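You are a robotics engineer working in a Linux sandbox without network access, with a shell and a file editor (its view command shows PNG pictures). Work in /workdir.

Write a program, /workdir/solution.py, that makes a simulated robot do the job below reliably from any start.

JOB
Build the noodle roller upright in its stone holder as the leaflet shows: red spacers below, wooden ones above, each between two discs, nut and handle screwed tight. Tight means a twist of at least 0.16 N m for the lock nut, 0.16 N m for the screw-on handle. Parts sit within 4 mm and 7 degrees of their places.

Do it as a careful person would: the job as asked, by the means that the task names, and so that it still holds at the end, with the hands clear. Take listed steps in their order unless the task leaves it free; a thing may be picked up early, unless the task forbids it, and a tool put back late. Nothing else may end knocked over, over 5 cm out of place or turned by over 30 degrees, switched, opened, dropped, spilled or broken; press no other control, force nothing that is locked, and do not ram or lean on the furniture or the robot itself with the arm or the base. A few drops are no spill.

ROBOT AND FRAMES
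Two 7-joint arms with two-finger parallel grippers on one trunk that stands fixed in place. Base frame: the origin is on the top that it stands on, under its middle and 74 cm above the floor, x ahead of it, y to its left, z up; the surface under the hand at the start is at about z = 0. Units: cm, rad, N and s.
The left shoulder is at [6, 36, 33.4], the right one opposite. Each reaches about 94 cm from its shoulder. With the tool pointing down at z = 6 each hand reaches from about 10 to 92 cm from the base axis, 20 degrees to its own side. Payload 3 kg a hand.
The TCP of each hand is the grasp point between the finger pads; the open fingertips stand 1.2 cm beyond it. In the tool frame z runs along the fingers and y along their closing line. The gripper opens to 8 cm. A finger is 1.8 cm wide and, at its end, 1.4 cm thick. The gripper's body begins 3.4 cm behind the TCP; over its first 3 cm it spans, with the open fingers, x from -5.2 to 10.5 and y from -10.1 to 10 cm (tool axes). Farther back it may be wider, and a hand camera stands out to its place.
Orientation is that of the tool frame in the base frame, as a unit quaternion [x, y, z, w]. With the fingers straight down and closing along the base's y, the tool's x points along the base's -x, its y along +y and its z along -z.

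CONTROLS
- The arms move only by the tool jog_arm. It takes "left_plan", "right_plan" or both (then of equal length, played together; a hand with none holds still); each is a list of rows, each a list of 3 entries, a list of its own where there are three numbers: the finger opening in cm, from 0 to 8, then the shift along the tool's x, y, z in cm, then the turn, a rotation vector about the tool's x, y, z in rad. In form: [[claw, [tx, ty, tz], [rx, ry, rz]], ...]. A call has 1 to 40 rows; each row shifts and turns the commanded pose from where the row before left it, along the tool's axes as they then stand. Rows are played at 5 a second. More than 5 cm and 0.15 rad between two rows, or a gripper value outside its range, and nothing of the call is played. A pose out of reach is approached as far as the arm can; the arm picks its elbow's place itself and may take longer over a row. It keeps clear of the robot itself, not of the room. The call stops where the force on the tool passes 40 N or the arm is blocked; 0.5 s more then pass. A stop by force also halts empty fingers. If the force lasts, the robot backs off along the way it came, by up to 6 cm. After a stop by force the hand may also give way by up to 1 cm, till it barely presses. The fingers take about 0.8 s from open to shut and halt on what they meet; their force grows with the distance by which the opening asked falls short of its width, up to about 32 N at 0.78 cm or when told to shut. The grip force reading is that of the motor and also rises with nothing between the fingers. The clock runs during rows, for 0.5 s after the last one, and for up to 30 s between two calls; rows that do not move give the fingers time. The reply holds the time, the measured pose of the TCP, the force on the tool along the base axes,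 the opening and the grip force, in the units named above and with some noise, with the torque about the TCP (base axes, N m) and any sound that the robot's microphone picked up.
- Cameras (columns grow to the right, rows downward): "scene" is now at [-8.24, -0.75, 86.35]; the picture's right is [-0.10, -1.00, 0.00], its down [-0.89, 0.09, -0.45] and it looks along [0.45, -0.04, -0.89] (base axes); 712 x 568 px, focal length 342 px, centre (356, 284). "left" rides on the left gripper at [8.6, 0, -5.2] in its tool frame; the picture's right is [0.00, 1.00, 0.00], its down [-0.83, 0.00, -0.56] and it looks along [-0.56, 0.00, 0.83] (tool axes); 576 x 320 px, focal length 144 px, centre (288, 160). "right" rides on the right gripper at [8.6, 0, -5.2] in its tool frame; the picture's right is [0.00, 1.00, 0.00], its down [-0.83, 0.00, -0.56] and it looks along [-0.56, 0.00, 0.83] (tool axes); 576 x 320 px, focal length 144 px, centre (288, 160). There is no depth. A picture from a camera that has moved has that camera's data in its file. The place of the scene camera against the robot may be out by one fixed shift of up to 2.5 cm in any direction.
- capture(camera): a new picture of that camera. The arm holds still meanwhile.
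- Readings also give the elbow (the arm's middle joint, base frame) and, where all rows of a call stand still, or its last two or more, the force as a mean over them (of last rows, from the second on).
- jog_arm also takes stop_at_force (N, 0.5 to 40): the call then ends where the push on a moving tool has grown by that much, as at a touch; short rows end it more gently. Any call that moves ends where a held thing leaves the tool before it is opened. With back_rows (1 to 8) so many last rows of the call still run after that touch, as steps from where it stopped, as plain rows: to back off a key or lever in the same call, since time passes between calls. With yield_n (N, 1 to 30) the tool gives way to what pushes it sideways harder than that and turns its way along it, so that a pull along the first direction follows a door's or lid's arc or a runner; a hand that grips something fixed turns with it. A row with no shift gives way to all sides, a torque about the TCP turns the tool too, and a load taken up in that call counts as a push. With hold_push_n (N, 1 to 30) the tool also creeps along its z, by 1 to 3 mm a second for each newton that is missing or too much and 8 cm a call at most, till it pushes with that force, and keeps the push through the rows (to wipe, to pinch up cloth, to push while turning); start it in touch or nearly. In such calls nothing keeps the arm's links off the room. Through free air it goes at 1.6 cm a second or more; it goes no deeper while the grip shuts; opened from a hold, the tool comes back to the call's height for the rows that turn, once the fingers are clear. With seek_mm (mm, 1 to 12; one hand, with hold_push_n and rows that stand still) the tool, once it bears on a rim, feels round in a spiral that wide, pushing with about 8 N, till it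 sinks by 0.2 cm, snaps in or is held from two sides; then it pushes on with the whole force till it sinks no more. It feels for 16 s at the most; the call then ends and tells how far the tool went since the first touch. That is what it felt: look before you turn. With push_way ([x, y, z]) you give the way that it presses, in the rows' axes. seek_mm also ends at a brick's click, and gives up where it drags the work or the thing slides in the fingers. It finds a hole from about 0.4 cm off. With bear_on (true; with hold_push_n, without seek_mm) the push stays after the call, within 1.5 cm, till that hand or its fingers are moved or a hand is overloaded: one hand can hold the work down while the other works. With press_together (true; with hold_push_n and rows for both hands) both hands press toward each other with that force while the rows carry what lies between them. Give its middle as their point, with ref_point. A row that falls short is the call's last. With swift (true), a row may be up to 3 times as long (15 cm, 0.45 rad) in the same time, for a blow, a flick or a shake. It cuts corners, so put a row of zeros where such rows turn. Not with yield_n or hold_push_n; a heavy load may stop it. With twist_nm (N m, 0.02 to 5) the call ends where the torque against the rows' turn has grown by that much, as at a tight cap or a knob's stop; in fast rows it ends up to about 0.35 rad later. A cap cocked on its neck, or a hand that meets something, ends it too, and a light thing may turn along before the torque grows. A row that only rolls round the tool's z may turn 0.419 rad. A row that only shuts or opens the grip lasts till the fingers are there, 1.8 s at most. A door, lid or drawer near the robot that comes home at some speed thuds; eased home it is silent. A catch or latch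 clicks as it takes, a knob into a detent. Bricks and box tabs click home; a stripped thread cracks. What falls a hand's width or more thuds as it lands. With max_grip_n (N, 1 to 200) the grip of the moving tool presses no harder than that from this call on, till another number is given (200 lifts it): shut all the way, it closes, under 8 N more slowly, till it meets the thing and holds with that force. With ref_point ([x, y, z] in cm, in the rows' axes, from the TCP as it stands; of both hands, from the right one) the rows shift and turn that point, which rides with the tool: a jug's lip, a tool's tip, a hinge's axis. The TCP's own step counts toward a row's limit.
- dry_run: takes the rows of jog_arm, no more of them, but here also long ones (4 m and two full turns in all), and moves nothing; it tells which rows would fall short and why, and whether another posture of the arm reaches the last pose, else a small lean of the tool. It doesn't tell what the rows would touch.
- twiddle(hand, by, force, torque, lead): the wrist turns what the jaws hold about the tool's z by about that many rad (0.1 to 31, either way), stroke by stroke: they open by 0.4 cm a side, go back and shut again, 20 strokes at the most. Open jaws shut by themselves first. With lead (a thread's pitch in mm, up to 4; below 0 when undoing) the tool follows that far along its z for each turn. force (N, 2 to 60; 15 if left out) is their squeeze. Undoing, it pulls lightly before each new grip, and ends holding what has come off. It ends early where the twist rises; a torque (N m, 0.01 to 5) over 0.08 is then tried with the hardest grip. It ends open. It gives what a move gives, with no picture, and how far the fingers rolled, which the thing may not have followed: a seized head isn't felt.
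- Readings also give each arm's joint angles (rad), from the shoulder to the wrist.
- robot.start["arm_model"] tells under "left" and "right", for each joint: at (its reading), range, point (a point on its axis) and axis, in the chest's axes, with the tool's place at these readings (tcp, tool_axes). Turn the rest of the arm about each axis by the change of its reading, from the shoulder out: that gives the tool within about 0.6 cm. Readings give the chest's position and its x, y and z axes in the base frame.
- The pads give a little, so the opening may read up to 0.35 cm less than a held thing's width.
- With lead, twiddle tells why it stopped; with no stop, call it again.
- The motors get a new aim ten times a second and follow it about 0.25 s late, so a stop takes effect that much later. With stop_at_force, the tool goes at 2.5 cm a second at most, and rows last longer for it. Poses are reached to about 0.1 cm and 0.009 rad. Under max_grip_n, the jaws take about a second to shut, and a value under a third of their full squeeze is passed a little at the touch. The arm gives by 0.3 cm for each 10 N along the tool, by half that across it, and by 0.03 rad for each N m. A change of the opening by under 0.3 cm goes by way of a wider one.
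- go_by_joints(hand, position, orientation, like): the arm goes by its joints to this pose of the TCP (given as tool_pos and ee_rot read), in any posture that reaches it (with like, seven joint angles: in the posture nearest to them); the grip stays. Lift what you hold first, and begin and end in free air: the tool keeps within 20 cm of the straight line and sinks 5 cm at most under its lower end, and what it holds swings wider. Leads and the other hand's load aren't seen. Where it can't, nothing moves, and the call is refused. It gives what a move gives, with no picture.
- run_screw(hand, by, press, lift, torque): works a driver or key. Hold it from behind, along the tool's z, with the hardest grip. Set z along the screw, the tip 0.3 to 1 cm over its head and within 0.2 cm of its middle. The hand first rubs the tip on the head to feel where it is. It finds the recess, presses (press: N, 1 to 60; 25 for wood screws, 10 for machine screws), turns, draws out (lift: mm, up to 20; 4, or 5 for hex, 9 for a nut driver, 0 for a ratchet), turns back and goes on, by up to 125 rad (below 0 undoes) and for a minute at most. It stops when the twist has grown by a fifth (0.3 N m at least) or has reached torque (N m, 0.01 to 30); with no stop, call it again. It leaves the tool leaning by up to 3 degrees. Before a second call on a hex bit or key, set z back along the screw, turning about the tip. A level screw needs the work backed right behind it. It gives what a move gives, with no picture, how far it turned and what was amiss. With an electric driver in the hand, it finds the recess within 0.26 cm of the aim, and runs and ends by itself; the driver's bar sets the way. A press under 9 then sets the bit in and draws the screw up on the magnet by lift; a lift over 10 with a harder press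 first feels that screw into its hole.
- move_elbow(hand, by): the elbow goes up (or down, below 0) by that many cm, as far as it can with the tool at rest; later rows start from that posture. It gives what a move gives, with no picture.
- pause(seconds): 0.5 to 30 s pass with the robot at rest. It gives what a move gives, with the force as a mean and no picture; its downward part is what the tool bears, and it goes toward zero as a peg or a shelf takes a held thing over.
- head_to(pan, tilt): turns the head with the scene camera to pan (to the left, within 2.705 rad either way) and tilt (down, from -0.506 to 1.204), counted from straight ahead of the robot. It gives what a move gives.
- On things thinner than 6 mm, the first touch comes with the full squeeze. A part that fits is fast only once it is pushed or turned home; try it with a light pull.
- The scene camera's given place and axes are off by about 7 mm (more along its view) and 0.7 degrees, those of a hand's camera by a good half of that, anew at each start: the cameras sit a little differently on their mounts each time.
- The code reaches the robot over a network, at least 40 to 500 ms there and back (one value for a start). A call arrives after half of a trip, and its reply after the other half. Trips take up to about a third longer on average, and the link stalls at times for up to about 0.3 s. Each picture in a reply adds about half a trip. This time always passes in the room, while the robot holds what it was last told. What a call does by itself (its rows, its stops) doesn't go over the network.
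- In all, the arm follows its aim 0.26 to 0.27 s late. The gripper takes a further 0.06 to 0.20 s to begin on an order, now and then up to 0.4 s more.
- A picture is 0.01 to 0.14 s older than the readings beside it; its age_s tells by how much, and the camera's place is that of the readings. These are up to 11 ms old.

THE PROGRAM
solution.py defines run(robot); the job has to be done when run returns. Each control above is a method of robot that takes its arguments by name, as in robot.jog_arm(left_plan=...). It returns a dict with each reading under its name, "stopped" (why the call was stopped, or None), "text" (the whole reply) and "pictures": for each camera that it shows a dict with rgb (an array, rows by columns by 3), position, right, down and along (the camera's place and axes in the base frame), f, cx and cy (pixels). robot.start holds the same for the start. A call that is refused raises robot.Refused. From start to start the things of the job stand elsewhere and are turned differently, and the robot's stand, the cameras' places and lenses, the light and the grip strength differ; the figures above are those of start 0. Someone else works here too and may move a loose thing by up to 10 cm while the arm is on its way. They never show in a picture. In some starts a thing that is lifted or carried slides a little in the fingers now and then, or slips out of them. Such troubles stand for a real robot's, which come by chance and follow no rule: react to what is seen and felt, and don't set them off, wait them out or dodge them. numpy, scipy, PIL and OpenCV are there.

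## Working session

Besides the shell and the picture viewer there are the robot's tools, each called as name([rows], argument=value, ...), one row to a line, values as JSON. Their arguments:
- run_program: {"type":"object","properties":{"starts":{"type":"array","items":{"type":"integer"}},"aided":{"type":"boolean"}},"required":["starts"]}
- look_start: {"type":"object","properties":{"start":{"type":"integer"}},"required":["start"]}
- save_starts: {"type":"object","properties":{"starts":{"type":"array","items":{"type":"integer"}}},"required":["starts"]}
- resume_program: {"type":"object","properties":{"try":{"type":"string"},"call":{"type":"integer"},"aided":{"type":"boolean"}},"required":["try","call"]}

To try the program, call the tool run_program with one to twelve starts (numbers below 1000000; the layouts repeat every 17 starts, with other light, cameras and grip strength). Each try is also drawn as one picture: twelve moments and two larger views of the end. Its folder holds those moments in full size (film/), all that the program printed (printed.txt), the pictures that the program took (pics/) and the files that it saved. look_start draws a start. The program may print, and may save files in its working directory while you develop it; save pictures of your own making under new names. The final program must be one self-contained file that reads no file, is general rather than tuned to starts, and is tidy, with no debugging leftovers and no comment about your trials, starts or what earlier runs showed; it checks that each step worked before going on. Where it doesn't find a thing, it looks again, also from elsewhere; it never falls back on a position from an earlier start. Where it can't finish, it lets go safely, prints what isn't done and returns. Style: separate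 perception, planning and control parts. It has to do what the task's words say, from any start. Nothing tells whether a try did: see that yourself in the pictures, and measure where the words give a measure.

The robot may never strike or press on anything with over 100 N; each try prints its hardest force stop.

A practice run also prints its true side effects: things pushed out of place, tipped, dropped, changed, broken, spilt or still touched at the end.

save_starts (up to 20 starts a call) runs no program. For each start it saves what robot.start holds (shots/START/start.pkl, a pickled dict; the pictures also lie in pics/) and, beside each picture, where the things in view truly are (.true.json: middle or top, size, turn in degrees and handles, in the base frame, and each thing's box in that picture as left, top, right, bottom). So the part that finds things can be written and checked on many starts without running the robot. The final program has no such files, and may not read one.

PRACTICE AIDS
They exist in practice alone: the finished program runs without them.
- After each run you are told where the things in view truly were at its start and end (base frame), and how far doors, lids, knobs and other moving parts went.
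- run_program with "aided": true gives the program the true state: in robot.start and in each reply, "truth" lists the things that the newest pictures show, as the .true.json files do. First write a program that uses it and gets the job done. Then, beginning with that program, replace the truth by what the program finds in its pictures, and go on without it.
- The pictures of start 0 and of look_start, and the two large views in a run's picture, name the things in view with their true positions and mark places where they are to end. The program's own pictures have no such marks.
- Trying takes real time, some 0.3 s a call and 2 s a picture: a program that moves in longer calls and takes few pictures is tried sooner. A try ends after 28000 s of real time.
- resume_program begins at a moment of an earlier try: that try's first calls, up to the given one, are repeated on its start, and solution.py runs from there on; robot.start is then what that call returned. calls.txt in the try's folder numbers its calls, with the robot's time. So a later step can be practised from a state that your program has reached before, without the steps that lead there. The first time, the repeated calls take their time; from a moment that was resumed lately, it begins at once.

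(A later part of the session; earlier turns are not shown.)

```bash
cd /workdir && cat src/c_plan.py
```

```text
# ======================================================================================
# Planning
# ======================================================================================

# Balls that enclose the links, as (link, x, y, z, radius) from the shoulder with all joints at 0.
LINK_BALLS = np.array(
    [(0, -3, 0, -27, 10.0), (0, 0, 0, -20, 7.0), (1, 0, 0, -12, 6.3), (1, 0, 0, -5, 6.3)]
    + [(1, 0, y, 0, 6.3) for y in (-6.5, 0, 6.5)]
    + [(2, 0, 0, z, 6.3) for z in (8, 15)] + [(3, 1, 0, 22, 6.3)]
    + [(3, 8.25, y, 31.6, 6.3) for y in (-5, 0, 5)]
    + [(4, 3, 0, 38, 6.3), (4, 0, 0, 43, 6.2), (5, 0, 0, 49, 6.0)]
    + [(5, 0, s * y, z, r) for y, z, r in ((3, 55, 5), (7, 62, 4), (7, 70, 5.3)) for s in (-1, 1)]
    + [(6, 0, 0, 70, 5.4), (6, -8.8, 0, 66, 5.0), (6, -8.8, 0, 71, 5.0)]
    + [(7, -8.8, 0, 76, 4.9), (7, -8.8, 6, 77, 3.2)], float)
# Balls that enclose the gripper's body, its box and its camera, as (x, y, z, radius) in tool axes.
BODY_BALLS = np.array(
    [(0, y, -5.4, 2.25) for y in np.linspace(-8.2, 8.2, 9)]
    + [(0, y, -8.8, 2.9) for y in np.linspace(-7.6, 7.6, 5)]
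    + [(-3.5, 0, -6.0, 2.7), (-3.5, 0, -7.5, 2.7), (9.6, 0, -6.6, 2.8), (5.5, 0, -8.4, 1.8)], float)
# The same for one finger, with y counted from its pad.
FINGER_BALLS = np.array([(-0.35, 0.7, 0.5, 0.72), (0.35, 0.7, 0.5, 0.72), (-0.35, 0.75, -0.4, 0.75),
                         (0.35, 0.75, -0.4, 0.75), (0, 1.45, -1.4, 1.1), (0, 1.8, -2.6, 1.2)])
# The room's fixed walls as wedges: the window ahead and the tall panel behind the left shoulder.
WALLS = [(np.array([-EX]), np.array([-73.0])), (np.array([EX, -EY]), np.array([-9.0, -53.0]))]
NO_LOAD = np.zeros((0, 4))


def hand_balls(opening, load=NO_LOAD):
    """Balls of the gripper at this opening and of what it holds, in tool axes."""
    finger = FINGER_BALLS + (0, opening / 2, 0, 0)
    return np.vstack([BODY_BALLS, finger, finger * (1, -1, 1, 1), load])


def post_distance(points):
    """Distance to the post that carries the head: to its bracket, its foot or its pole."""
    bracket = np.linalg.norm((np.abs(points - (-3, 0, 6)) - (9.1, 2.8, 6)).clip(0), axis=-1)
    pole = rod_distance(points, [((-1, 0, 10), (-16, 0, 90), 3.2)])
    return np.min([bracket, drum_distance(points, (0, 0), 5.5, 3.0), pole], 0)


class Kinematics:
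    """One arm as a chain of turning joints; every method works on many postures at once."""

    def __init__(self, start, side):
        model = start["arm_model"][side]
        chest, axes = np.array(start["chest position"]), np.array(start["chest axes"]).T
        self.low, self.high = np.array(model["range"]).T
        self._set_chain(np.array(model["point"]) @ axes.T + chest, unit(np.array(model["axis"]) @ axes.T),
                        axes @ model["tcp"] + chest, axes @ np.array(model["tool_axes"]).T)
        tcp, tool_axes, points, joint_axes, _ = self.forward(-np.array([model["at"]]))
        self._set_chain(points[0], joint_axes[0], tcp[0], tool_axes[0])
        self.shoulder = self.points[0]

    def _set_chain(self, points, axes, tcp, tool_axes):
        self.points, self.axes, self.tcp = points, axes, tcp
        self.tool_axes = Rotation.from_matrix(tool_axes).as_matrix()
        self.cross = np.array([np.cross(np.eye(3), axis) for axis in axes])

    def forward(self, q):
        """TCP, tool axes, joint points, joint axes and each link's motion."""
        R, t = np.tile(np.eye(3), (len(q), 1, 1)), np.zeros((len(q), 3))
        points, axes, links = [], [], [(R, t)]
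        for angle, point, axis, K in zip(q.T[:, :, None, None], self.points, self.axes, self.cross):
            points.append(R @ point + t)
            axes.append(R @ axis)
            R = R @ (np.eye(3) + np.sin(angle) * K + (1 - np.cos(angle)) * (K @ K))
            t = points[-1] - R @ point
            links.append((R, t))
        return R @ self.tcp + t, R @ self.tool_axes, np.stack(points, 1), np.stack(axes, 1), links

    def pose(self, q):
        p, R = self.forward(np.array([q]))[:2]
        return Pose(p[0], R[0])

    def solve(self, p, R, q, steps=36):
        """Postures near the seeds `q` that reach the poses, eased away from the joints' ends."""
        q = np.array(q, float)
        for step in range(steps):
            tcp, tool_axes, points, axes, _ = self.forward(q)
            error = np.hstack([(p - tcp) / 30, turn_vector(R @ tool_axes.transpose(0, 2, 1))])
            Jt = np.concatenate([np.cross(axes, tcp[:, None] - points) / 30, axes], 2)
            J = Jt.transpose(0, 2, 1)
            ease = np.maximum(self.low + 0.45 - q, 0) - np.maximum(q - self.high + 0.45, 0)
            ease = ease[..., None] * (0.6 if step < steps - 6 else 0.0)
            move = (ease + Jt @ np.linalg.solve(J @ Jt + 4e-4 * np.eye(6), error[..., None] - J @ ease))[..., 0]
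            move *= np.minimum(1, 0.5 / np.abs(move).max(1, keepdims=True).clip(1e-9))
            q = np.clip(q + move, self.low + 0.02, self.high - 0.02)
        return q, np.linalg.norm(error, axis=1) < 1.5e-3

    def slack(self, q):
        return np.minimum(q - self.low, self.high - q).min(-1)

    def balls(self, q, hand):
        """Centres (postures, balls, 3) and radii of the links' balls followed by the hand's."""
        tcp, tool_axes, _, _, links = self.forward(q)
        centres = [links[int(link)][0] @ (self.shoulder + (x, y, z)) + links[int(link)][1]
                   for link, x, y, z, _ in LINK_BALLS]
        of_hand = hand[:, :3] @ tool_axes.transpose(0, 2, 1) + tcp[:, None]
        return np.concatenate([np.stack(centres, 1), of_hand], 1), np.r_[LINK_BALLS[:, 4], hand[:, 3]]


def ball_gap(centres, radii, other_centres, other_radii):
    """Smallest gap between two sets of balls, for each posture."""
    squared = ((centres ** 2).sum(-1)[..., None] + (other_centres ** 2).sum(-1)[..., None, :]
               - 2 * centres @ np.swapaxes(other_centres, -1, -2))
    return (np.sqrt(squared.clip(0)) - radii[:, None] - other_radii).min((-1, -2))


@dataclass
class Room:
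    """What a hand must keep off: rods (end, end, radius), drums (centre, radius, top) and wedges."""
    rods: list = field(default_factory=list)
    drums: list = field(default_factory=list)
    wedges: list = field(default_factory=list)

    def distance(self, points):
        """Distance to the nearest thing, the table left out."""
        gap = rod_distance(points, self.rods)
        for measures in self.drums:
            gap = np.minimum(gap, drum_distance(points, *measures))
        for normals, offsets in self.wedges + WALLS:
            gap = np.minimum(gap, (points @ normals.T - offsets).max(-1))
        return gap

    def hand_gap(self, poses, hand):
        """Clearance of the hand alone in each pose; only the fingertips may come near the table."""
        centres = np.array([pose.to_base(hand[:, :3]) for pose in poses])
        above = (centres[..., 2] - hand[:, 3])[:, :len(BODY_BALLS)]
        gap = np.minimum(self.distance(centres), post_distance(centres) - 0.5) - hand[:, 3]
        return np.minimum(gap.min(1), above.min(1))


def room_of(layout, skip=None, roller=True):
    """The room as the layout has it, if wished without one loose thing or without the roller in its holder.
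    While nothing is known, all below the leaflet's ridge is kept off."""
    if layout.holder is None:
        return Room(wedges=[(np.array([UP, -EX]), np.array([LEAFLET_HEIGHT + 1, -35.0]))])
    room = Room(drums=[(layout.holder.centre, HOLDER.radius, HOLDER.length)] * roller, wedges=[layout.leaflet])
    for thing in layout.others(skip):
        if thing.upright:
            room.drums.append((thing.centre, thing.kind.radius, thing.centre[2] + thing.kind.length / 2))
        else:
            room.rods += thing.rods()
    if roller and layout.tip is not None:
        room.drums += [(layout.tip, DISC.radius, min(layout.stack_top(), SEATS[NUT])),
                       (layout.tip, NUT.radius, max(layout.stack_top(), TIP_HEIGHT))]
    return room


@dataclass
class Move:
    """A pose to travel to, the poses that are then reached by jogging, and what speaks against them."""
    entry: Pose
    way: list = field(default_factory=list)
    cost: float = 0.0
    thing: Thing = None       # for a grasp, what it takes
    offset: float = 0.0       # and how far along it

    @property
    def goal(self):
        return self.way[-1] if self.way else self.entry


class Planner:
    """Postures and joint paths of one arm that keep clear of the room and of the robot itself."""
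    LINK_MARGIN = 1.0

    def __init__(self, kinematics, room, hand, other_arm):
        self.kin, self.room, self.hand, self.other_arm = kinematics, room, hand, other_arm
        self.random = np.random.default_rng(0)

    def gaps(self, q, links_only=False):
        """Clearance of each posture from the room and from the robot."""
        centres, radii = self.kin.balls(q, self.hand)
        link = np.r_[LINK_BALLS[:, 0], np.full(len(self.hand), 8)]
        moving = link >= 2
        padded = (radii + self.LINK_MARGIN * (link < 8))[moving]
        from_room = np.minimum(self.room.distance(centres[:, moving]), centres[:, moving, 2]) - padded
        from_post = (post_distance(centres[:, moving]) - radii[moving]).min(1) + 1.0
        base, fore, tip, hand = link <= 2, link == 5, link >= 6, link == 8
        from_robot = np.min([ball_gap(centres[:, tip], radii[tip], centres[:, base], radii[base]),
                             ball_gap(centres[:, hand], radii[hand], centres[:, fore], radii[fore]) + 4,
                             ball_gap(centres[:, moving], radii[moving], *self.other_arm), from_post], 0)
        return from_room[:, (link[moving] < 8) | (not links_only)].min(1), from_robot

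    def postures(self, poses, near, tries=24):
        """Postures that reach the poses with the elbow up, and for each the number of its pose."""
        seeds = self.random.uniform(self.kin.low, self.kin.high, (len(poses), tries, 7))
        p = np.repeat([pose.p for pose in poses], tries, 0)
        R = np.repeat([pose.R for pose in poses], tries, 0)
        bearing = np.arctan2(*(p - self.kin.shoulder).T[1::-1]).reshape(-1, tries) * self.kin.axes[0, 2]
        seeds[..., 0] = bearing + self.random.normal(0, 0.6, bearing.shape)
        seeds[..., 1:4] = self.random.normal((0.3, 0, 2.3), (0.4, 0.6, 0.4), bearing.shape + (3,))
        seeds[:, 0] = near
        q, reached = self.kin.solve(p, R, seeds.reshape(-1, 7))
        reached &= self.kin.forward(q)[2][:, 3, 2] > self.kin.shoulder[2] - 2
        return q[reached], np.repeat(np.arange(len(poses)), tries)[reached]

    def ranked(self, moves, now, wrist=None):
        """(move, posture at its entry), the best first; `wrist` is a wished angle of the last joint."""
        moves = sorted(moves, key=lambda move: move.cost)[:70]
        q, k = self.postures([move.entry for move in moves], now, 14 if len(moves) > 8 else 40) if moves else ((), ())
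        if not len(q):
            return []
        from_room, from_robot = self.gaps(q)
        ends, reached, links, slack = q, np.ones(len(q), bool), from_room, self.kin.slack(q)
        for stage in range(len(moves[0].way)):
            goals, before = [moves[i].way[stage] for i in k], ends
            ends, there = self.kin.solve(np.array([goal.p for goal in goals]), np.array([goal.R for goal in goals]), ends, 12)
            reached &= there & (np.abs(ends - before).max(1) < 0.8)
            links, from_robot = np.minimum((links, from_robot), self.gaps(ends, links_only=True))
            slack = np.minimum(slack, self.kin.slack(ends))
        elbow_in = (1 - self.kin.forward(q)[2][:, 3, 1] / self.kin.shoulder[1]).clip(0)
        merit = (np.minimum(from_room, links + 2).clip(None, 4) / 4 + from_robot.clip(None, 7) / 4
                 + 4 * slack.clip(None, 0.4) - 0.12 * np.linalg.norm(q - now, axis=1) - 1.5 * elbow_in
                 - [moves[i].cost for i in k])
        if wrist is not None:
            merit -= np.abs(q[:, 6] - wrist)
        usable = reached & (from_room > 0.8) & (links > -0.5) & (from_robot > 1.5) & (slack > 0.06)
        order = [i for i in np.argsort(-merit) if usable[i]]
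        fresh = [i for n, i in enumerate(order[:80])
                 if not any(k[j] == k[i] and np.abs(q[j] - q[i]).max() < 0.6 for j in order[:n])]
        return [(moves[k[i]], q[i]) for i in fresh]

    def _line(self, a, b):
        return np.linspace(a, b, int(np.abs(b - a).max() / 0.045) + 2)

    def _spare(self, q, ends, berth):
        """Clearance beyond what a path needs: `berth` in the open, less near its two ends."""
        from_room, from_robot = self.gaps(q)
        away = np.linalg.norm(self.kin.forward(q)[0][:, None] - ends[0], axis=-1)
        need = np.minimum(berth, (ends[1] - 0.3 + 0.3 * (away - 3).clip(0)).min(1))
        return np.minimum(from_room - need, from_robot - min(2.5, ends[2].min() - 0.4))

    def _free(self, a, b, ends, berth):
        line = self._line(a, b)
        return all(self._spare(part, ends, berth).min() >= 0 for part in (line[2::5], line) if len(part))

    def _vias(self, a, b, ends, berth, count=110):
        """Clear postures scattered round the way from a to b, the shortest detours first."""
        share = self.random.choice([0.0, 0.25, 0.5, 0.75, 1.0], count)[:, None]
        seeds = a + share * (b - a) + self.random.normal(0, 0.12, (count, 7))
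        p, R = self.kin.forward(seeds)[:2]
        lifted, _ = self.kin.solve(p + self.random.normal((0, 0, 10), (6, 6, 8), (count, 3)), R, seeds, 8)
        scattered = np.clip(seeds + self.random.normal(0, 0.4, (count, 7)), self.kin.low + 0.1, self.kin.high - 0.1)
        vias = np.vstack([lifted, scattered])
        vias = vias[(self._spare(vias, ends, berth) > 0.5) & (self.kin.slack(vias) > 0.08)]
        return vias[np.argsort(np.linalg.norm(vias - a, axis=1) + np.linalg.norm(vias - b, axis=1))]

    def path(self, a, b, berth):
        """Postures after `a`, ending with `b`, joined by clear straight lines; None if none is found."""
        ends = (self.kin.forward(np.array([a, b]))[0], *self.gaps(np.array([a, b])))
        if self._free(a, b, ends, berth):
            return self._hops(a, b)
        from_a, to_b = [], []
        for via in self._vias(a, b, ends, berth)[:70]:
            first, second = self._free(a, via, ends, berth), self._free(via, b, ends, berth)
            if first and second:
                return self._hops(a, via) + self._hops(via, b)
            pairs = [(via, other) for other in to_b[:4] if first] + [(other, via) for other in from_a[:4] if second]
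            for one, two in pairs:
                if self._free(one, two, ends, berth):
                    return self._hops(a, one) + self._hops(one, two) + self._hops(two, b)
            from_a += [via] * first
            to_b += [via] * second
        return None

    def _hops(self, a, b):
        """Cuts a joint line into pieces whose TCP stays as near to straight as go_by_joints asks."""
        tcp = self.kin.forward(self._line(a, b))[0]
        chord = tcp[-1] - tcp[0]
        along = np.clip((tcp - tcp[0]) @ chord / max(chord @ chord, 1e-6), 0, 1)
        bow = np.linalg.norm(tcp - tcp[0] - along[:, None] * chord, axis=1).max()
        if bow < 15 and tcp[:, 2].min() > min(tcp[0, 2], tcp[-1, 2]) - 3.5:
            return [b]
        return self._hops(a, (a + b) / 2) + self._hops((a + b) / 2, b)


YAWS = np.arange(12) * np.pi / 6
HOVER = 7.0
DIP, LET_GO, WAY_OUT = 0.21, 0.6, 5.5     # of a hand that sets a part down on the stack
CAMERA, GAZE = np.array([8.6, 0, -5.2]), unit([-0.47, 0, 0.88])     # in tool axes
OPENINGS = {DISC: 6.8, SPINDLE: 3.5}
RESTS = {"left": ((42, 36, 33), -1.92), "right": ((42, -46, 33), 1.75)}


def opening_for(kind):
    return OPENINGS.get(kind, 4.8)


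def load_of(held):
    """Balls round a held thing, in tool axes."""
    return np.array([(*point, radius) for start, end, radius in held.rods()
                     for point in np.linspace(start, end, int(np.linalg.norm(end - start) / 1.5) + 2)]
                    if held.kind is not DISC else [(*point, 0.6) for point in held.ring(0, 2.0, 10)])


def rest_moves(side):
    """Poses out of the other arm's way from which the camera overlooks the table."""
    place, yaw = RESTS[side]
    poses = [(Pose(place + rise * UP, pointing_down(yaw + swing)), 4 * abs(swing) + 0.1 * rise)
             for swing in (0, -0.3, 0.3) for rise in (0, 5, 12)]
    return [Move(pose, cost=cost) for pose, cost in poses]


def view_moves(target, yaw, distance, room, lean=0.0):
    """Poses from which the camera sees a point from about that far, looking toward about `yaw`."""
    moves = []
    for swing in (0, -0.4, 0.4):
        R = pointing_down(yaw + swing, lean)
        for farther in (0, 4, 10, 22):
            for shift in (0 * EX, -5 * EX, 5 * EX, 6 * EY, -6 * EY):
                pose = Pose(target + shift - R @ (CAMERA + (distance + farther) * GAZE), R)
                moves.append(Move(pose, cost=abs(swing) + 0.1 * farther + 0.12 * np.linalg.norm(shift)))
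    gaps = room.hand_gap([move.goal for move in moves], hand_balls(8.0))
    return [move for move, gap in zip(moves, gaps) if gap > 4.5]


def grips(thing):
    """The ways to grip a loose thing from above, as (tool axes, offset along the thing, cost).
    The camera of a hand that takes a lying thing is on the side of its upper end."""
    if thing.upright:
        leans = (0, -0.15, 0.15, -0.3, 0.3) if thing.kind is DISC and thing.centre[2] > 1 else (0, -0.12, 0.12)
        offset = {HANDLE: 2.0, DISC: 0.5}.get(thing.kind, 0.0)
        return [(pointing_down(yaw, lean), offset, 5 * abs(lean)) for yaw in YAWS for lean in leans]
    yaw = np.arctan2(-thing.axis[1], -thing.axis[0])
    if thing.kind is SPINDLE:
        return [(pointing_down(yaw, lean), offset, 3 * abs(lean) + 0.15 * abs(offset - 1.5))
                for offset in (1.5, 0, -1.5, -2.6, -3.6, 4, 6.5, 9) for lean in (0, -0.15, 0.15, -0.3, 0.3)]
    offset, flips = (1.0, (0,)) if thing.kind is HANDLE else (0.0, (0, np.pi))
    return [(pointing_down(yaw + flip, lean), offset, 5 * abs(lean)) for lean in (0, -0.15, 0.15) for flip in flips]


def grasp_pose(thing, R, offset):
    """The pose for one of these grips, with the fingertips just clear of the table."""
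    lowest = 1.38 + 0.7 * abs(R[2, 0])
    if thing.upright:
        return Pose(thing.centre - max(offset, (lowest - thing.centre[2]) / -R[2, 2]) * R[:, 2], R)
    point = thing.centre + offset * thing.axis
    return Pose(np.r_[point[:2], max(point[2] + 0.2, lowest)], R)


def seat_gap(layout, spindle, pose):
    """How far a hand that takes the spindle in this pose will be from the holder when it is in."""
    floor = np.r_[layout.holder.centre[:2], BORE_FLOOR]
    seated = upright_moves(spindle.carried(pose.inverse()), floor, 0.0, 0.0)[0].goal
    return Room(drums=[(floor, HOLDER.radius, HOLDER.length)]).hand_gap([seated], hand_balls(1.0))[0]


def grasp_moves(layout, kind):
    """Ways to take one of the loose parts of a kind."""
    moves, hand, whole_room = [], hand_balls(opening_for(kind)), room_of(layout)
    for thing in (thing for thing in layout.loose if thing.kind is kind):
        options, room = grips(thing), room_of(layout, thing)
        poses = [grasp_pose(thing, R, offset) for R, offset, _ in options]
        gaps = np.min([room.hand_gap([pose.moved(rise * UP) for pose in poses], hand) for rise in (0, 2, 4)], 0)
        if kind is SPINDLE:
            gaps = np.minimum(gaps, [seat_gap(layout, thing, pose) - 0.6 for pose in poses])
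        for rise, least, extra in ((HOVER, 3.0, 0.0), (2 * HOVER, 1.5, 0.6), (HOVER, 0.5, 2.0)):
            aloft = whole_room.hand_gap([pose.moved(rise * UP) for pose in poses], hand)
            moves += [Move(pose.moved(rise * UP), [pose], cost + extra + 3 * max(1.2 - gap, 0), thing, offset)
                      for pose, (_, offset, cost), gap, above in zip(poses, options, gaps, aloft)
                      if gap > -0.1 and above > least]
    return moves


def upright_moves(held, foot, rise, sink):
    """Poses that hold a thing upright with its foot `rise` above a point, to be lowered to `sink` below it."""
    level_tool = abs(held.axis[0]) > 0.7
    R = pointing_sideways(0.0, 0.0) if level_tool else pointing_down(0.0)
    R = turn_onto(R @ held.axis, UP) @ R
    poses = [Pose(foot - turn(yaw * UP) @ R @ held.foot, turn(yaw * UP) @ R) for yaw in np.arange(24) * np.pi / 12]
    return [Move(pose.moved((rise + more) * UP), [pose.moved(-sink * UP)], 0.3 * more) for pose in poses for more in (0, 3)]


def swing_poses(pose, centre, stages):
    """Poses that swing a hand round the part it holds on the spindle until it lies nearly level."""
    angle = np.pi / 2 - DIP - np.arctan2(pose.R[2, 0], -pose.R[2, 2])
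    return [pose.turned(share * angle * pose.R[:, 1], centre) for share in np.linspace(0, 1, stages + 1)[1:]]


def lowering_moves(layout, held, moves):
    """Adds to the moves that put a part over the tip the swing, the way down to its seat and the way out."""
    longer = []
    for move in moves:
        centre = move.goal.to_base(held.centre)
        swing = swing_poses(move.goal, centre, 5)
        drop = centre[2] - layout.stack_top() - held.kind.length / 2 - LET_GO
        down = [swing[-1].moved(-share * drop * UP) for share in (0.33, 0.67, 1.0)]
        out = down[-1].moved(-WAY_OUT * unit(down[-1].R[:, 2] * (1, 1, 0)) + 0.5 * WAY_OUT * UP)
        longer.append(Move(move.entry, move.way + swing + down + [out], move.cost))
    around, hand = room_of(layout, roller=False), hand_balls(opening_for(held.kind))
    gaps = [around.hand_gap(move.way[-5:], hand).min() for move in longer]
    return [Move(move.entry, move.way, move.cost + max(3 - gap, 0)) for move, gap in zip(longer, gaps) if gap > 0.3]


def clear_moves(moves, room, hand, least):
    """The moves at whose goals the hand keeps off the room, the tight ones made dearer."""
    gaps = room.hand_gap([move.goal for move in moves], hand)
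    return [Move(move.entry, move.way, move.cost + max(least + 2.5 - gap, 0))
            for move, gap in zip(moves, gaps) if gap > least]


def steadying_moves(layout):
    """Ways to take the standing spindle's grip between the holder and the first disc."""
    moves = []
    for bearing in np.radians(np.arange(-10, 141, 10)):
        R = pointing_sideways(bearing, np.radians(15))
        pose = Pose(np.r_[layout.tip[:2], 7.1] - 0.85 * R[:, 2], R)
        moves += [Move(pose.moved(-back * heading(bearing)), [pose], 0.8 * abs(bearing - 1.5) + 0.1 * back) for back in (6, 9)]
    return clear_moves(moves, room_of(layout, roller=False), hand_balls(5.0), -0.5)
```

```bash
cd /workdir && cat src/d_act.py src/z_dev.py
```

```text
# ======================================================================================
# Control
# ======================================================================================

STILL, MOST_ROWS = [0.0, 0.0, 0.0], 40
LIGHT_GRIP, FULL_GRIP = 8.0, 200.0


class Setback(Exception):
    """A step has gone wrong and may be tried again."""


class Rig:
    """The robot, its latest readings and its two arms."""

    def __init__(self, robot):
        self.robot, self.readings = robot, robot.start
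        self.left, self.right = self.arms = [Arm(self, side) for side in SIDES]

    def call(self, control, **arguments):
        self.readings = getattr(self.robot, control)(**arguments)
        return self.readings["stopped"]


class Arm:
    """One arm. `aim` is the pose last commanded; `held` is the thing in its fingers, in tool axes."""

    def __init__(self, rig, side):
        self.rig, self.side, self.kin = rig, side, Kinematics(rig.robot.start, side)
        self.aim, self.claw, self.held, self.mount = self.pose, 8.0, None, np.zeros(6)

    def read(self, name):
        return np.array(self.rig.readings[f"{self.side}_{name}"], float)

    @property
    def pose(self):
        return Pose(self.read("tool_pos"), Rotation.from_quat(self.read("ee_rot")).as_matrix())

    @property
    def joints(self):
        return self.read("joint angles")

    @property
    def width(self):
        return float(self.read("grip_width"))

    @property
    def other(self):
        return self.rig.right if self is self.rig.left else self.rig.left

    def hand(self):
        return hand_balls(self.width, load_of(self.held) if self.held else NO_LOAD)

    def balls(self, hand):
        centres, radii = self.kin.balls(self.joints[None], hand)
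        return centres[0], radii

    def look(self):
        shot = self.rig.robot.capture(camera=self.side)["pictures"][self.side]
        balls = [arm.balls(hand_balls(arm.width)) for arm in self.rig.arms]
        return Picture(shot, self.mount, [np.concatenate(part) for part in zip(*balls)])

    def jog(self, rows, goal, **options):
        """Plays rows that end at `goal`; tells whether the call was cut short."""
        stopped = self.rig.call("jog_arm", **{f"{self.side}_plan": rows}, **options)
        self.aim = self.pose if stopped else goal
        self.check_hold()
        return bool(stopped)

    def check_hold(self):
        if self.held and abs(self.width - 2 * self.held.kind.radius + 0.12) > 0.3 + 0.12 * self.held.kind.radius:
            kind, self.held = self.held.kind, None
            raise Setback(f"the {kind.name} is not in the fingers")

    def rows_through(self, poses, step, rate):
        """Rows from the aim through the poses, none longer than `step` or turning more than `rate`."""
        rows = []
        for start, goal in zip([self.aim, *poses], poses):
            shift, spin = goal.p - start.p, turn_vector(start.R.T @ goal.R)
            count = int(max(1, np.ceil(np.linalg.norm(shift) / step), np.ceil(np.linalg.norm(spin) / rate)))
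            rows += [[self.claw, (shift @ start.R @ turn(spin * k / count) / count).tolist(), (spin / count).tolist()]
                     for k in range(count)]
        return rows

    def follow(self, poses, step=3.0, rate=0.14, **options):
        """Jogs through the poses; tells whether it was stopped."""
        rows = self.rows_through(poses, step, rate) + [[self.claw, STILL, STILL]]
        return any(self.jog(rows[k:k + MOST_ROWS], poses[-1], **options) for k in range(0, len(rows), MOST_ROWS))

    def can_follow(self, poses):
        reply = self.rig.robot.dry_run(**{f"{self.side}_plan": self.rows_through(poses, 50.0, 1.0)})
        return True

    def line(self, goal, step=3.0, **options):
        return self.follow([goal], step, **options)

    def shift(self, vector, step=3.0, **options):
        return self.line(self.aim.moved(vector), step, **options)

    def feel(self, vector, force=5.0):
        """Goes slowly and stops at a touch; tells whether there was one."""
        return self.shift(vector, 0.45, stop_at_force=force)

    def settle(self, point, target, tolerance=0.06):
        """Nudges the tool until a point of it, in tool axes, is at the target."""
        for _ in range(3):
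            error = target - self.pose.to_base(point)
            if np.linalg.norm(error) < tolerance:
                return
            if self.shift(error):
                raise Setback("the hand was stopped")

    def grip(self, opening, rows=2, force=FULL_GRIP):
        self.claw = opening
        self.jog([[opening, STILL, STILL]] * rows, self.aim, max_grip_n=force)

    def release(self, opening):
        self.held = None
        self.grip(opening, 3)

    def roll(self, angle, advance=0.0, rate=0.3, still=0, **options):
        """Turns about the tool's z while going along it; tells whether the call was cut short."""
        count = int(np.ceil(abs(angle) / rate))
        rows = [[self.claw, [0.0, 0.0, advance / count], [0.0, 0.0, angle / count]]] * count
        goal = Pose(self.aim.p + advance * self.aim.R[:, 2], self.aim.R @ turn(angle * UP))
        return self.jog(rows + [[self.claw, STILL, STILL]] * still, goal, **options)

    def hop(self, posture, pose):
        """Goes along a planned joint line; tells whether it got there. Close to things, where
        go_by_joints refuses, it goes in halves and jogs along the short pieces."""
        try:
            stopped = self.rig.call("go_by_joints", hand=self.side, position=pose.p.tolist(), like=posture.tolist(),
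                                    orientation=Rotation.from_matrix(pose.R).as_quat().tolist())
        except self.rig.robot.Refused:
            line = np.linspace(self.joints, posture, 5)
            if np.abs(posture - line[0]).max() > 0.8:
                return self.hop(line[2], self.kin.pose(line[2])) and self.hop(posture, pose)
            return not self.follow([self.kin.pose(q) for q in line[1:-1]] + [pose])
        self.aim = self.pose if stopped else pose
        self.check_hold()
        if stopped:
            raise Setback(f"the {self.side} arm was stopped on its way")
        return True

    def travel(self, moves, room, wrist=None):
        """Goes to the entry of the best move that can be reached, and returns that move; else None."""
        planner = Planner(self.kin, room, self.hand(), self.other.balls(self.other.hand()))
        for move, posture in planner.ranked(moves, self.joints, wrist)[:12]:
            away = np.linalg.norm(move.entry.p - self.pose.p) + 30 * np.abs(move.entry.R - self.pose.R).max()
            if away > 0.5 or np.abs(posture - self.joints).max() > 0.5:
                path = planner.path(self.joints, posture, 5.0) or planner.path(self.joints, posture, 2.5)
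                if not path or not all(self.hop(q, move.entry if q is path[-1] else self.kin.pose(q)) for q in path):
                    continue
            if not move.way or self.can_follow(move.way):
                return move
        return None

    def reach(self, moves, room, purpose, wrist=None):
        move = self.travel(moves, room, wrist)
        if move is None:
            raise Setback(f"the {self.side} arm finds no way to {purpose}")
        return move




# ---------------- development only ----------------
import pickle, time, traceback, builtins, os
np.set_printoptions(suppress=True,linewidth=220,precision=2)
LOG=open('log.txt','w'); DEV=dict(n=0,t=0,truth=[],looks=[],job=None)
def log(*a): builtins.print(f"[{DEV['n']} {DEV['t']}]",*a,file=LOG,flush=True)
def print(*a): log('PRINT',*a); builtins.print(f"[{DEV['n']} {DEV['t']}]",*[str(x)[:900 if 'Trace' in str(x) or 'File' in str(x) else 130] for x in a])
NAMES={DISC:'fluted disc',RED:'short spacer',WOOD:'long spacer',NUT:'lock nut',HANDLE:'screw-on handle',HOLDER:'stone holder',SPINDLE:'roller spindle'}
def tru(t):
    c=[x for x in DEV['truth'] if x['name']==NAMES.get(t.kind)]
    if not c: return ''
    x=min(c,key=lambda x:np.linalg.norm(np.array(x['centre'])-t.centre)); return f"true{x['centre']} tilt {x['tilt']} err{t.centre-x['centre']}"
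def ts(t): return 'None' if t is None else f"{t.kind.name} {t.centre} {'' if abs(t.axis[2]-1)<1e-6 else t.axis}"
REAL={}
class Proxy:
    def __init__(s,r): s.r=r; s.start={**(pickle.load(open(RESUME,'rb'))['start'] if RESUME else {}),**r.start}; s.Refused=r.Refused
    def __getattr__(s,name):
        def f(**kw):
            DEV['n']+=1
            t0=time.time()
            try: r=getattr(s.r,name)(**kw)
            except s.Refused as e:
                REAL['refused']=REAL.get('refused',np.zeros(2))+(1,time.time()-t0)
                log('REFUSED',name,kw.get('hand'),np.array(kw.get('position',0)),str(e)[:150]); raise
            DEV['t']=r.get('t',DEV['t']); REAL[name]=REAL.get(name,np.zeros(2))+(1,time.time()-t0)
            if name=='dry_run':
                log('DRY',list(r),r['text'][:400].replace('\n',' | ')); return r
            if name=='capture':
                DEV['truth']=r.get('truth',[]); return r
            side=kw.get('hand') or ('left' if 'left_plan' in kw else 'right')
            extra=[l[:170] for l in r['text'].split('\n') if not l.startswith(('t:','stops so','left_','right_','chest','head','left joints','right joints'))]
            log(' ',side[0],name[:3],len(kw.get(side+'_plan',[])) or '',{k:v for k,v in kw.items() if k in('stop_at_force','twist_nm')} or '',r[side+'_tool_pos'],'F',r[side+'_wrist_force'],'T',r[side+'_wrist_torque'],'w',r[side+'_grip_width'],'q',np.array(r[side+'_joint angles']),'g',r[side+'_grasp_force'],extra or '')
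            return r
        return f
def wrap(owner,name,after):
    g=owner[name] if isinstance(owner,dict) else getattr(owner,name)
    def f(*a,**k):
        t=time.process_time(); r=g(*a,**k); after(r,time.process_time()-t,*a,**k); return r
    owner.__setitem__(name,f) if isinstance(owner,dict) else setattr(owner,name,f)
G=globals()
def _look(r,dt,arm):
    r.n=DEV['n']; DEV['looks'].append(dict(n=DEV['n'],side=arm.side,mount=arm.mount.copy(),pose=(arm.pose.p,arm.pose.R),balls=[np.concatenate(p) for p in zip(*[a.balls(hand_balls(a.width)) for a in arm.rig.arms])],truth=DEV['truth'],held=arm.held and (arm.held.kind.name,arm.held.centre.copy(),arm.held.axis.copy()),tip=DEV['job'].layout.tip))
    log('LOOK',arm.side)
wrap(Arm,'look',_look)
def _survey(r,dt,L,high,low=()):
    log(f'SURVEY {r} {dt:.1f}s pics {len(high)}+{len(low)} missing',{k.name:v for k,v in L.missing().items()},ts(L.holder),L.leaflet and L.leaflet[1])
    if low:
        for t in L.loose: log('      ',ts(t),tru(t))
        if L.tip is None: pickle.dump(dict(leaflet=L.leaflet,holder=L.holder.centre,loose=[(t.kind.name,t.centre,t.axis) for t in L.loose]),open('layout.pkl','wb'))
wrap(Layout,'survey',_survey)
wrap(G,'calibrate',lambda r,dt,*a: log(f'CALIB {dt:.1f}s',[(a.mount[:3],np.degrees(a.mount[3:])) for a in DEV['job'].rig.arms]))
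wrap(G,'find_near',lambda r,dt,t,*a: log('NEAR',ts(r),'moved',r and r.centre-t.centre,tru(r or t)))
def _tip(r,dt,tip,P,d):
    c=[x for x in DEV['truth'] if x['name']=='roller spindle']
    log('TIP',r,'moved',None if r is None else r-tip,c and (c[0]['centre'],c[0]['tilt'],c[0]['yaw']))
wrap(G,'find_tip',_tip)
wrap(G,'find_held',lambda r,dt,h,pose,P: log('HELD',ts(h),'->',r and r.centre-h.centre,tru(h.carried(pose))))
wrap(Layout,'shows_on_top',lambda r,dt,L,P,k: log('ONTOP',k.name,r))
wrap(Layout,'disturbed',lambda r,dt,L,P: r and log('DISTURBED'))
wrap(Arm,'travel',lambda r,dt,arm,moves,*a,**k: log(f'TRAVEL {arm.side} {dt:.1f}s of {len(moves)} cost',r and round(r.cost,2),'q',arm.joints))
wrap(Job,'sight_spindle',lambda r,dt,J,arm: log('SPINDLE in hand',ts(arm.held),tru(arm.held.carried(arm.pose)),ts(J.layout.holder),tru(J.layout.holder)))
KINDS={k.name:k for k in (DISC,RED,WOOD,NUT,HANDLE,SPINDLE,HOLDER)}
def plain(t): return t and (t.kind.name,t.centre,t.axis)
def unplain(t): return t and Thing(KINDS[t[0]],np.array(t[1]),np.array(t[2]))
def save(s,name):
    L=s.layout
    pickle.dump(dict(step=name,start={k:v for k,v in s.rig.robot.start.items() if k in('arm_model','chest position','chest axes')},leaflet=L.leaflet,holder=plain(L.holder),loose=[plain(t) for t in L.loose],tip=L.tip,mounted=[k.name for k in L.mounted],
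        mounts=[a.mount for a in s.rig.arms],claws=[a.claw for a in s.rig.arms],steadying=bool(s.steadying)),open(f"state{DEV['n']}.pkl",'wb'))
_init=Job.__init__
def init(s,robot):
    _init(s,robot); DEV['job']=s; DEV['skip']=None
    if RESUME:
        S=pickle.load(open(RESUME,'rb')); L=s.layout; DEV['skip']=S['step']; DEV['n']=int(RESUME.split('state')[1][:-4])
        L.leaflet,L.holder,L.loose,L.tip,L.mounted=S['leaflet'],unplain(S['holder']),[unplain(t) for t in S['loose']],S['tip'],[KINDS[k] for k in S['mounted']]
        for a,m,c in zip(s.rig.arms,S['mounts'],S['claws']): a.mount[:]=m; a.claw=c
        s.steadying=S['steadying']
Job.__init__=init
_attempt=Job.attempt
def attempt(s,name,step):
    if DEV['skip'] not in(None,name): return True
    DEV['skip']=None; save(s,name)
    log('STEP',name); r=_attempt(s,name,step); pickle.dump(DEV['looks'],open('looks.pkl','wb'))
    if STOP_AFTER and STOP_AFTER in name: save(s,[n for n,_ in s.steps()][[n for n,_ in s.steps()].index(name)+1]); raise KeyboardInterrupt
    return r
Job.attempt=attempt
_run=run
def run(robot):
    t=time.time()
    try: _run(Proxy(robot))
    except KeyboardInterrupt: pass
    except Exception: print(traceback.format_exc()[-900:]); pickle.dump(DEV['looks'],open('looks.pkl','wb'))
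    log('REAL',round(time.time()-t),'cpu',round(time.process_time()),REAL)
```

```bash
cd /workdir && cat src/e_job.py
```

```text
# ======================================================================================
# The job
# ======================================================================================

ATTEMPTS = 5
VIEWS = ((np.pi, 29.0), (-np.pi / 2, 20.0), (0.0, 24.0), (np.pi / 2, 19.0))    # yaw and distance
TRIALS = ((0, 0), (0, 0), (0.22, 0), (-0.22, 0), (0, 0.22), (0, -0.22), (0.45, 0), (-0.45, 0),
          (0.3, 0.3), (-0.3, 0.3), (0.3, -0.3), (-0.3, -0.3))                  # offsets over a hole
SHORT_SLIDE = 3.5           # a part may slide this far to its seat by itself
WRIST_START, STROKE = 0.8, np.pi
SNUG, TIGHT, ENOUGH = 0.1, 0.28, 0.2                                           # twists in N m


class Job:
    def __init__(self, robot):
        self.rig, self.layout = Rig(robot), Layout()
        self.left, self.right = self.rig.arms
        self.taken_at = {}          # for an arm with a part, the pose in which it took it
        self.steadying = None       # the move by which the right hand holds the spindle
        self.unscrewed = None       # the part that sits on the thread and is not tight yet

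    def steps(self):
        """What is to be done, in order."""
        return ([("finding the parts", self.first_look), ("standing the spindle in the holder", self.stand_spindle)]
                + [(f"part {number} of the stack ({kind.name})", lambda number=number: self.stack(number))
                   for number, kind in enumerate(STACK, 1)]
                + [(f"screwing the {kind.name} tight", lambda kind=kind: self.screw_on(kind)) for kind in (NUT, HANDLE)]
                + [("the last check", self.finish)])

    def attempt(self, name, step):
        """Does a step; after a setback it clears the hands, looks at everything again and starts over."""
        for attempt in range(ATTEMPTS):
            try:
                if attempt:
                    self.clear_hands()
                    self.look_around()
                step()
                return True
            except (Setback, self.rig.robot.Refused) as setback:
                print(f"Setback in {name}: {setback}")
        return False

    @property
    def room(self):
        return room_of(self.layout)

    # ---- Looking

    def rest(self, arm):
        arm.reach(rest_moves(arm.side), self.room, "its rest")

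    def first_look(self):
        if self.layout.holder is None:
            for arm in self.rig.arms:
                arm.shift(max(38 - arm.pose.p[2], 0) * UP)
            self.look_around()
        if self.layout.missing():
            self.look_around()

    def look_around(self):
        """Looks from both rests and then from several sides; the views also trim the cameras' mounts."""
        layout = self.layout
        for arm in self.rig.arms:
            self.rest(arm)
        if not layout.survey([arm.look() for arm in self.rig.arms]):
            raise Setback("the leaflet or the holder is not to be seen")
        high, low = [], []
        for arm, sign in zip(self.rig.arms, (1, -1)):
            own = [thing.centre for thing in layout.loose if sign * (thing.centre[1] - layout.holder.centre[1]) > 0]
            spot = np.mean(own + [layout.holder.centre + 14 * sign * EY] * 3, 0)
            for yaw, distance in VIEWS:
                if arm.travel(view_moves(spot, yaw, distance, self.room), self.room):
                    low.append(arm.look())
            self.rest(arm)
            high.append(arm.look())
        if layout.tip is None:
            layout.survey(high, low)
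            marks = [thing for thing in layout.loose if thing.upright and thing.kind in (DISC, RED, WOOD)]
            calibrate(marks + [layout.holder], high + low, [layout.leaflet])
        layout.survey(high, low)

    # ---- Taking and putting back

    def fetch(self, kind, arms):
        """Takes a loose part of this kind with the first of the arms that gets to one."""
        layout = self.layout
        for arm in arms:
            if layout.disturbed(arm.look()):
                raise Setback("a part is no longer where it was")
            arm.grip(opening_for(kind), 1)
            move = arm.travel(grasp_moves(layout, kind), self.room)
            if move:
                self.take(arm, move)
                return arm
            self.rest(arm)
        raise Setback(f"no {kind.name} is within reach")

    def take(self, arm, move):
        layout, name = self.layout, move.thing.kind.name
        if arm.pose.p[2] > move.goal.p[2] + HOVER + 1 and arm.feel((move.goal.p[2] + HOVER - arm.aim.p[2]) * UP):
            raise Setback(f"something is in the way above the {name}")
        picture = arm.look()
        thing = find_near(move.thing, [picture], layout.wedges(), layout.others(move.thing))
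        if thing is None or np.linalg.norm(thing.centre - move.thing.centre) > 1.5 or layout.disturbed(picture):
            raise Setback(f"the {name} or a part beside it is no longer where it was")
        thing.axis = thing.axis * np.sign(thing.axis @ move.thing.axis)
        goal = grasp_pose(thing, turn_onto(move.thing.axis, thing.axis) @ move.goal.R, move.offset)
        arm.line(Pose(np.r_[goal.p[:2], arm.aim.p[2]], goal.R))
        if arm.feel(goal.p - arm.aim.p, 6.0):
            raise Setback(f"the fingers met something beside the {name}")
        arm.settle(np.zeros(3), goal.p, 0.12)
        pose = self.taken_at[arm.side] = arm.pose
        arm.grip(0.0)
        arm.held = thing.carried(pose.inverse())
        arm.held.axis[1] = 0.0
        arm.held.axis = unit(arm.held.axis) * (np.sign(arm.held.axis[0]) if not thing.upright else 1.0)
        arm.held.centre[1] = 0.0
        layout.loose.remove(move.thing)
        arm.check_hold()
        arm.shift(HOVER * UP, 1.8)

    def put_back(self, arm):
        pose, kind = self.taken_at[arm.side], arm.held.kind
        arm.reach([Move(pose.moved(rise * UP), [pose], 0.1 * rise) for rise in (HOVER, 2 * HOVER)], self.room,
                  f"put the {kind.name} back")
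        arm.feel(pose.p - arm.aim.p)
        arm.release(opening_for(kind))
        arm.shift(HOVER * UP)

    def back_off(self, arm):
        """Draws a hand that is near something away from it."""
        if self.room.hand_gap([arm.pose], arm.hand())[0] < 3 or arm.pose.p[2] < 6:
            level_tool = abs(arm.pose.R[2, 2]) < 0.7 and not arm.held
            arm.feel(WAY_OUT * (-unit(arm.pose.R[:, 2] * (1, 1, 0)) if level_tool else UP), 15.0)

    def clear_hands(self):
        """Leaves both hands open, empty and away from things."""
        self.steadying = None
        for arm in self.rig.arms:
            if not arm.held:
                arm.grip(max(arm.claw, 4.8), 3)
            self.back_off(arm)
        for arm in self.rig.arms:
            if arm.held:
                self.put_back(arm)

    # ---- The spindle

    def stand_spindle(self):
        layout = self.layout
        if layout.tip is not None:
            return
        arm = self.fetch(SPINDLE, self.rig.arms)
        mouth = layout.holder.centre + HOLDER.length / 2 * UP
        moves = upright_moves(arm.held, mouth, 4.0, HOLDER.length - BORE_FLOOR)
        arm.reach(clear_moves(moves, self.room, hand_balls(arm.width), 0.5), self.room, "the holder")
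        self.sight_spindle(arm)
        mouth = layout.holder.centre + HOLDER.length / 2 * UP
        held = arm.held.carried(arm.pose)
        arm.line(arm.aim.turned(turn_vector(turn_onto(held.axis, UP)), held.foot))
        for offset in TRIALS[1:]:
            arm.settle(arm.held.foot, mouth + 1.6 * np.r_[offset, 0] + 0.8 * UP)
            arm.feel((BORE_FLOOR - mouth[2] - 1.6) * UP, 6.0)
            if arm.held.carried(arm.pose).foot[2] < BORE_FLOOR + 1.0:
                break
            arm.shift(1.0 * UP)
        else:
            raise Setback("the spindle does not go into the holder")
        layout.tip = np.r_[arm.held.carried(arm.pose).centre[:2], TIP_HEIGHT]
        arm.release(4.0)
        self.back_off(arm)
        self.rest(arm)
        self.sight_tip(arm)

    def sight_spindle(self, arm):
        """Has the other hand's camera look at the holder and at the grip that hangs over it."""
        layout, watcher, pictures = self.layout, arm.other, []
        sign = 1 if watcher is self.right else -1
        for bearing in (sign * 0.75, sign * 1.85):
            if watcher.travel(view_moves(layout.holder.centre + 6 * UP, bearing, 27.0, self.room, 0.4), self.room):
                pictures.append(watcher.look())
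        self.rest(watcher)
        held = arm.held.carried(arm.pose)
        grip = locate(held.piece(GRIP, GRIP_AT), pictures, np.diag([1.2, 1.2, 0.5]))
        holder = locate(layout.holder, pictures, level(0.4))
        if grip is None or holder is None:
            raise Setback("the holder or the spindle's grip is not where it should be")
        pinch = held.centre + ((arm.pose.p - held.centre) @ held.axis) * held.axis
        axis = unit(pinch - grip.centre)
        layout.holder = holder
        arm.held = Thing(SPINDLE, grip.centre - GRIP_AT * axis, axis).carried(arm.pose.inverse())

    def sight_tip(self, arm):
        """Finds the standing spindle's tip from above, from two sides."""
        layout, pictures = self.layout, []
        for yaw in (-np.pi / 2, np.pi) if arm is self.left else (np.pi / 2, np.pi):
            if arm.travel(view_moves(layout.tip, yaw, 13.5, self.room), self.room):
                pictures.append(arm.look())
        self.rest(arm)
        tip = find_tip(layout.tip, pictures, 0.8)
        if tip is None:
            layout.tip = None
            raise Setback("the spindle does not stand in the holder")
        layout.tip = tip

    # ---- Discs and spacers

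    def sight_load(self, arm, in_hand):
        """Looks at the tip and, if wished, at how the part that hangs over it sits in the fingers."""
        layout = self.layout
        arm.settle(arm.held.foot, layout.tip + 3.0 * UP, 0.5)
        picture, pose = arm.look(), arm.pose
        tip = find_tip(layout.tip, [picture], 0.25)
        if tip is None:
            raise Setback("the spindle's tip is not where it was")
        layout.tip = tip if np.linalg.norm(tip - layout.tip) > 0.2 else (tip + layout.tip) / 2
        arm.held = in_hand and find_held(arm.held, pose, picture) or arm.held

    def slide_on(self, arm, depth, enough, lower=False):
        """Brings the held part `depth` over the tip; it is on once it has sunk by `enough`.
        A part that comes down on the tip tells by that how deep it hangs in the fingers."""
        layout, kind = self.layout, arm.held.kind
        moves = upright_moves(arm.held, layout.tip, 3.2, depth)
        move = arm.reach(lowering_moves(layout, arm.held, moves) if lower else moves, self.room, "the spindle's tip")
        sideways = move.entry.R[:, 1]
        for number, offset in enumerate(TRIALS):
            if number < 2:
                self.sight_load(arm, in_hand=number == 1)
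            arm.settle(arm.held.foot, layout.tip + offset[0] * np.cross(UP, sideways) + offset[1] * sideways + 0.9 * UP)
            arm.feel(-(0.9 + depth) * UP, 4.0)
            sunk = layout.tip[2] - arm.held.carried(arm.pose).foot[2]
            if sunk > enough:
                return
            if sunk < -0.15:
                arm.held = arm.held.at(arm.held.centre + sunk * arm.held.axis)
            arm.shift(0.9 * UP)
        raise Setback(f"the {kind.name} does not go over the tip")

    def lower(self, arm):
        """Takes a part down the spindle to its seat. The tip would meet a hand that points down, so the
        hand first swings round the part, which the spindle keeps level between lightly closed fingers."""
        held = arm.held.carried(arm.pose)
        arm.grip(0.0, 2, LIGHT_GRIP)
        arm.follow(swing_poses(arm.aim, held.centre, 10), rate=0.08, stop_at_force=15.0)
        arm.held = held.carried(arm.pose.inverse())
        arm.look()
        arm.shift((self.layout.stack_top() + LET_GO - held.foot[2]) * UP, 0.5, stop_at_force=12.0)
        arm.look()

    def stack(self, number):
        layout, kind = self.layout, STACK[number - 1]
        if len(layout.mounted) >= number:
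            return
        sides = [thing.centre[1] - layout.holder.centre[1] for thing in layout.loose if thing.kind is kind]
        arm = self.fetch(kind, self.rig.arms[::1 if sides and np.median(sides) > -6 else -1])
        depth = 1.5 + kind.length / 2
        deep = TIP_HEIGHT - depth - layout.stack_top() > SHORT_SLIDE
        self.slide_on(arm, depth, 1.1, deep)
        if deep:
            self.lower(arm)
        arm.release(opening_for(kind))
        self.back_off(arm)
        arrived = layout.shows_on_top(arm.look(), kind)
        if not arrived:
            self.look_around()
            arrived = layout.missing()[kind] > 0
        if not arrived:
            raise Setback(f"the {kind.name} has fallen beside the spindle")
        layout.mounted.append(kind)
        self.rest(arm)

    # ---- Nut and handle

    def steady(self):
        """The right hand takes the spindle's grip so that it cannot turn along."""
        arm = self.right
        arm.grip(5.0, 1)
        move = arm.reach(steadying_moves(self.layout), self.room, "the spindle's grip")
        way = unit(move.goal.p - move.entry.p)
        if arm.feel(move.goal.p - 2 * way - arm.aim.p):
            raise Setback("the hand met something beside the holder")
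        arm.settle(np.zeros(3), move.goal.p - 2 * way)
        if arm.feel(2 * way, 4.0):
            raise Setback("the hand met something beside the spindle's grip")
        arm.settle(np.zeros(3), move.goal.p, 0.1)
        arm.grip(0.0)
        if abs(arm.width - 2.5) > 0.35:
            raise Setback("the fingers do not hold the spindle's grip")
        self.steadying = move

    def screw_on(self, kind):
        layout, arm = self.layout, self.left
        if kind in layout.mounted and self.unscrewed is None:
            return
        if self.unscrewed is None:
            self.fetch(kind, [arm])
            if not self.steadying:
                self.rest(arm)
                self.steady()
            depth = TIP_HEIGHT - (SEATS[kind] + TRAVEL - kind.length / 2)
            self.slide_on(arm, depth + 0.5, 0.6 * depth)
            self.unscrewed = Thing(kind, arm.held.carried(arm.pose).centre)
            layout.mounted.append(kind)
            arm.release(4.8)
            self.back_off(arm)
        if not self.steadying:
            self.steady()
        self.screw_down(arm)
        self.unscrewed = None
        self.rest(arm)

    def screw_down(self, arm):
        """Turns the part on the thread, stroke by stroke, until it is home and tight."""
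        part = self.unscrewed
        kind, above = part.kind, 2.0 if part.kind is HANDLE else 0.85
        poses = [Pose(part.centre + above * UP, pointing_down(yaw)) for yaw in np.arange(24) * np.pi / 12]
        move = arm.reach([Move(pose.moved(HOVER * UP), [pose]) for pose in poses], self.room,
                         f"the {kind.name}", WRIST_START)
        seen = locate(part, [arm.look()], level(0.15))
        if seen is None:
            self.layout.mounted.remove(kind)
            self.unscrewed = None
            raise Setback(f"the {kind.name} does not sit on the thread")
        if arm.feel(move.goal.p - arm.aim.p):
            raise Setback(f"the fingers met something beside the {kind.name}")
        for _ in range(24):
            arm.settle(above * UP, part.centre, 0.12)
            arm.grip(0.0)
            if abs(arm.width - 2 * kind.radius) > 0.5:
                raise Setback(f"the fingers miss the {kind.name}")
            start, advance = arm.aim, np.clip(part.centre[2] - SEATS[kind], 0.0, PITCH * STROKE / (2 * np.pi))
            snug = arm.roll(STROKE, advance, twist_nm=SNUG)
            part.centre = part.centre - advance * UP
            tight = snug and self.tighten(arm)
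            arm.grip(4.0, 2)
            if tight:
                break
            turned = turn_vector(start.R.T @ arm.aim.R @ turn(-STROKE / 2 * UP))[2] + STROKE / 2
            arm.roll(-turned, rate=0.4)
        else:
            raise Setback(f"the {kind.name} does not come tight")
        arm.shift(HOVER * UP)
        seen = locate(part.at([*part.centre[:2], SEATS[kind]]), [arm.look()], [0.4 * UP, 0.03 * EX, 0.03 * EY])
        if seen and seen.centre[2] > SEATS[kind] + 0.5:
            raise Setback(f"the {kind.name} is tight above its seat")

    def tighten(self, arm):
        """Turns on in small steps until the twist is well over what is asked; tells whether it got there."""
        twists = []
        for _ in range(12):
            arm.roll(0.05, rate=0.025, still=5)
            twists.append(arm.read("wrist_torque")[2])
            if len(twists) > 1 and np.mean(twists[-2:]) > TIGHT:
                return True
        return np.mean(twists[-4:]) > ENOUGH

    def finish(self):
        self.clear_hands()
        for arm in self.rig.arms:
            self.rest(arm)


def run(robot):
    job = Job(robot)
    steps = job.steps()
    for number, (name, step) in enumerate(steps):
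        if not job.attempt(name, step):
            job.attempt("letting go", job.clear_hands)
            print("Not done: " + "; ".join(name for name, _ in steps[number:]))
            return
    print("The roller stands in its holder, with the nut and the handle tight.")
```

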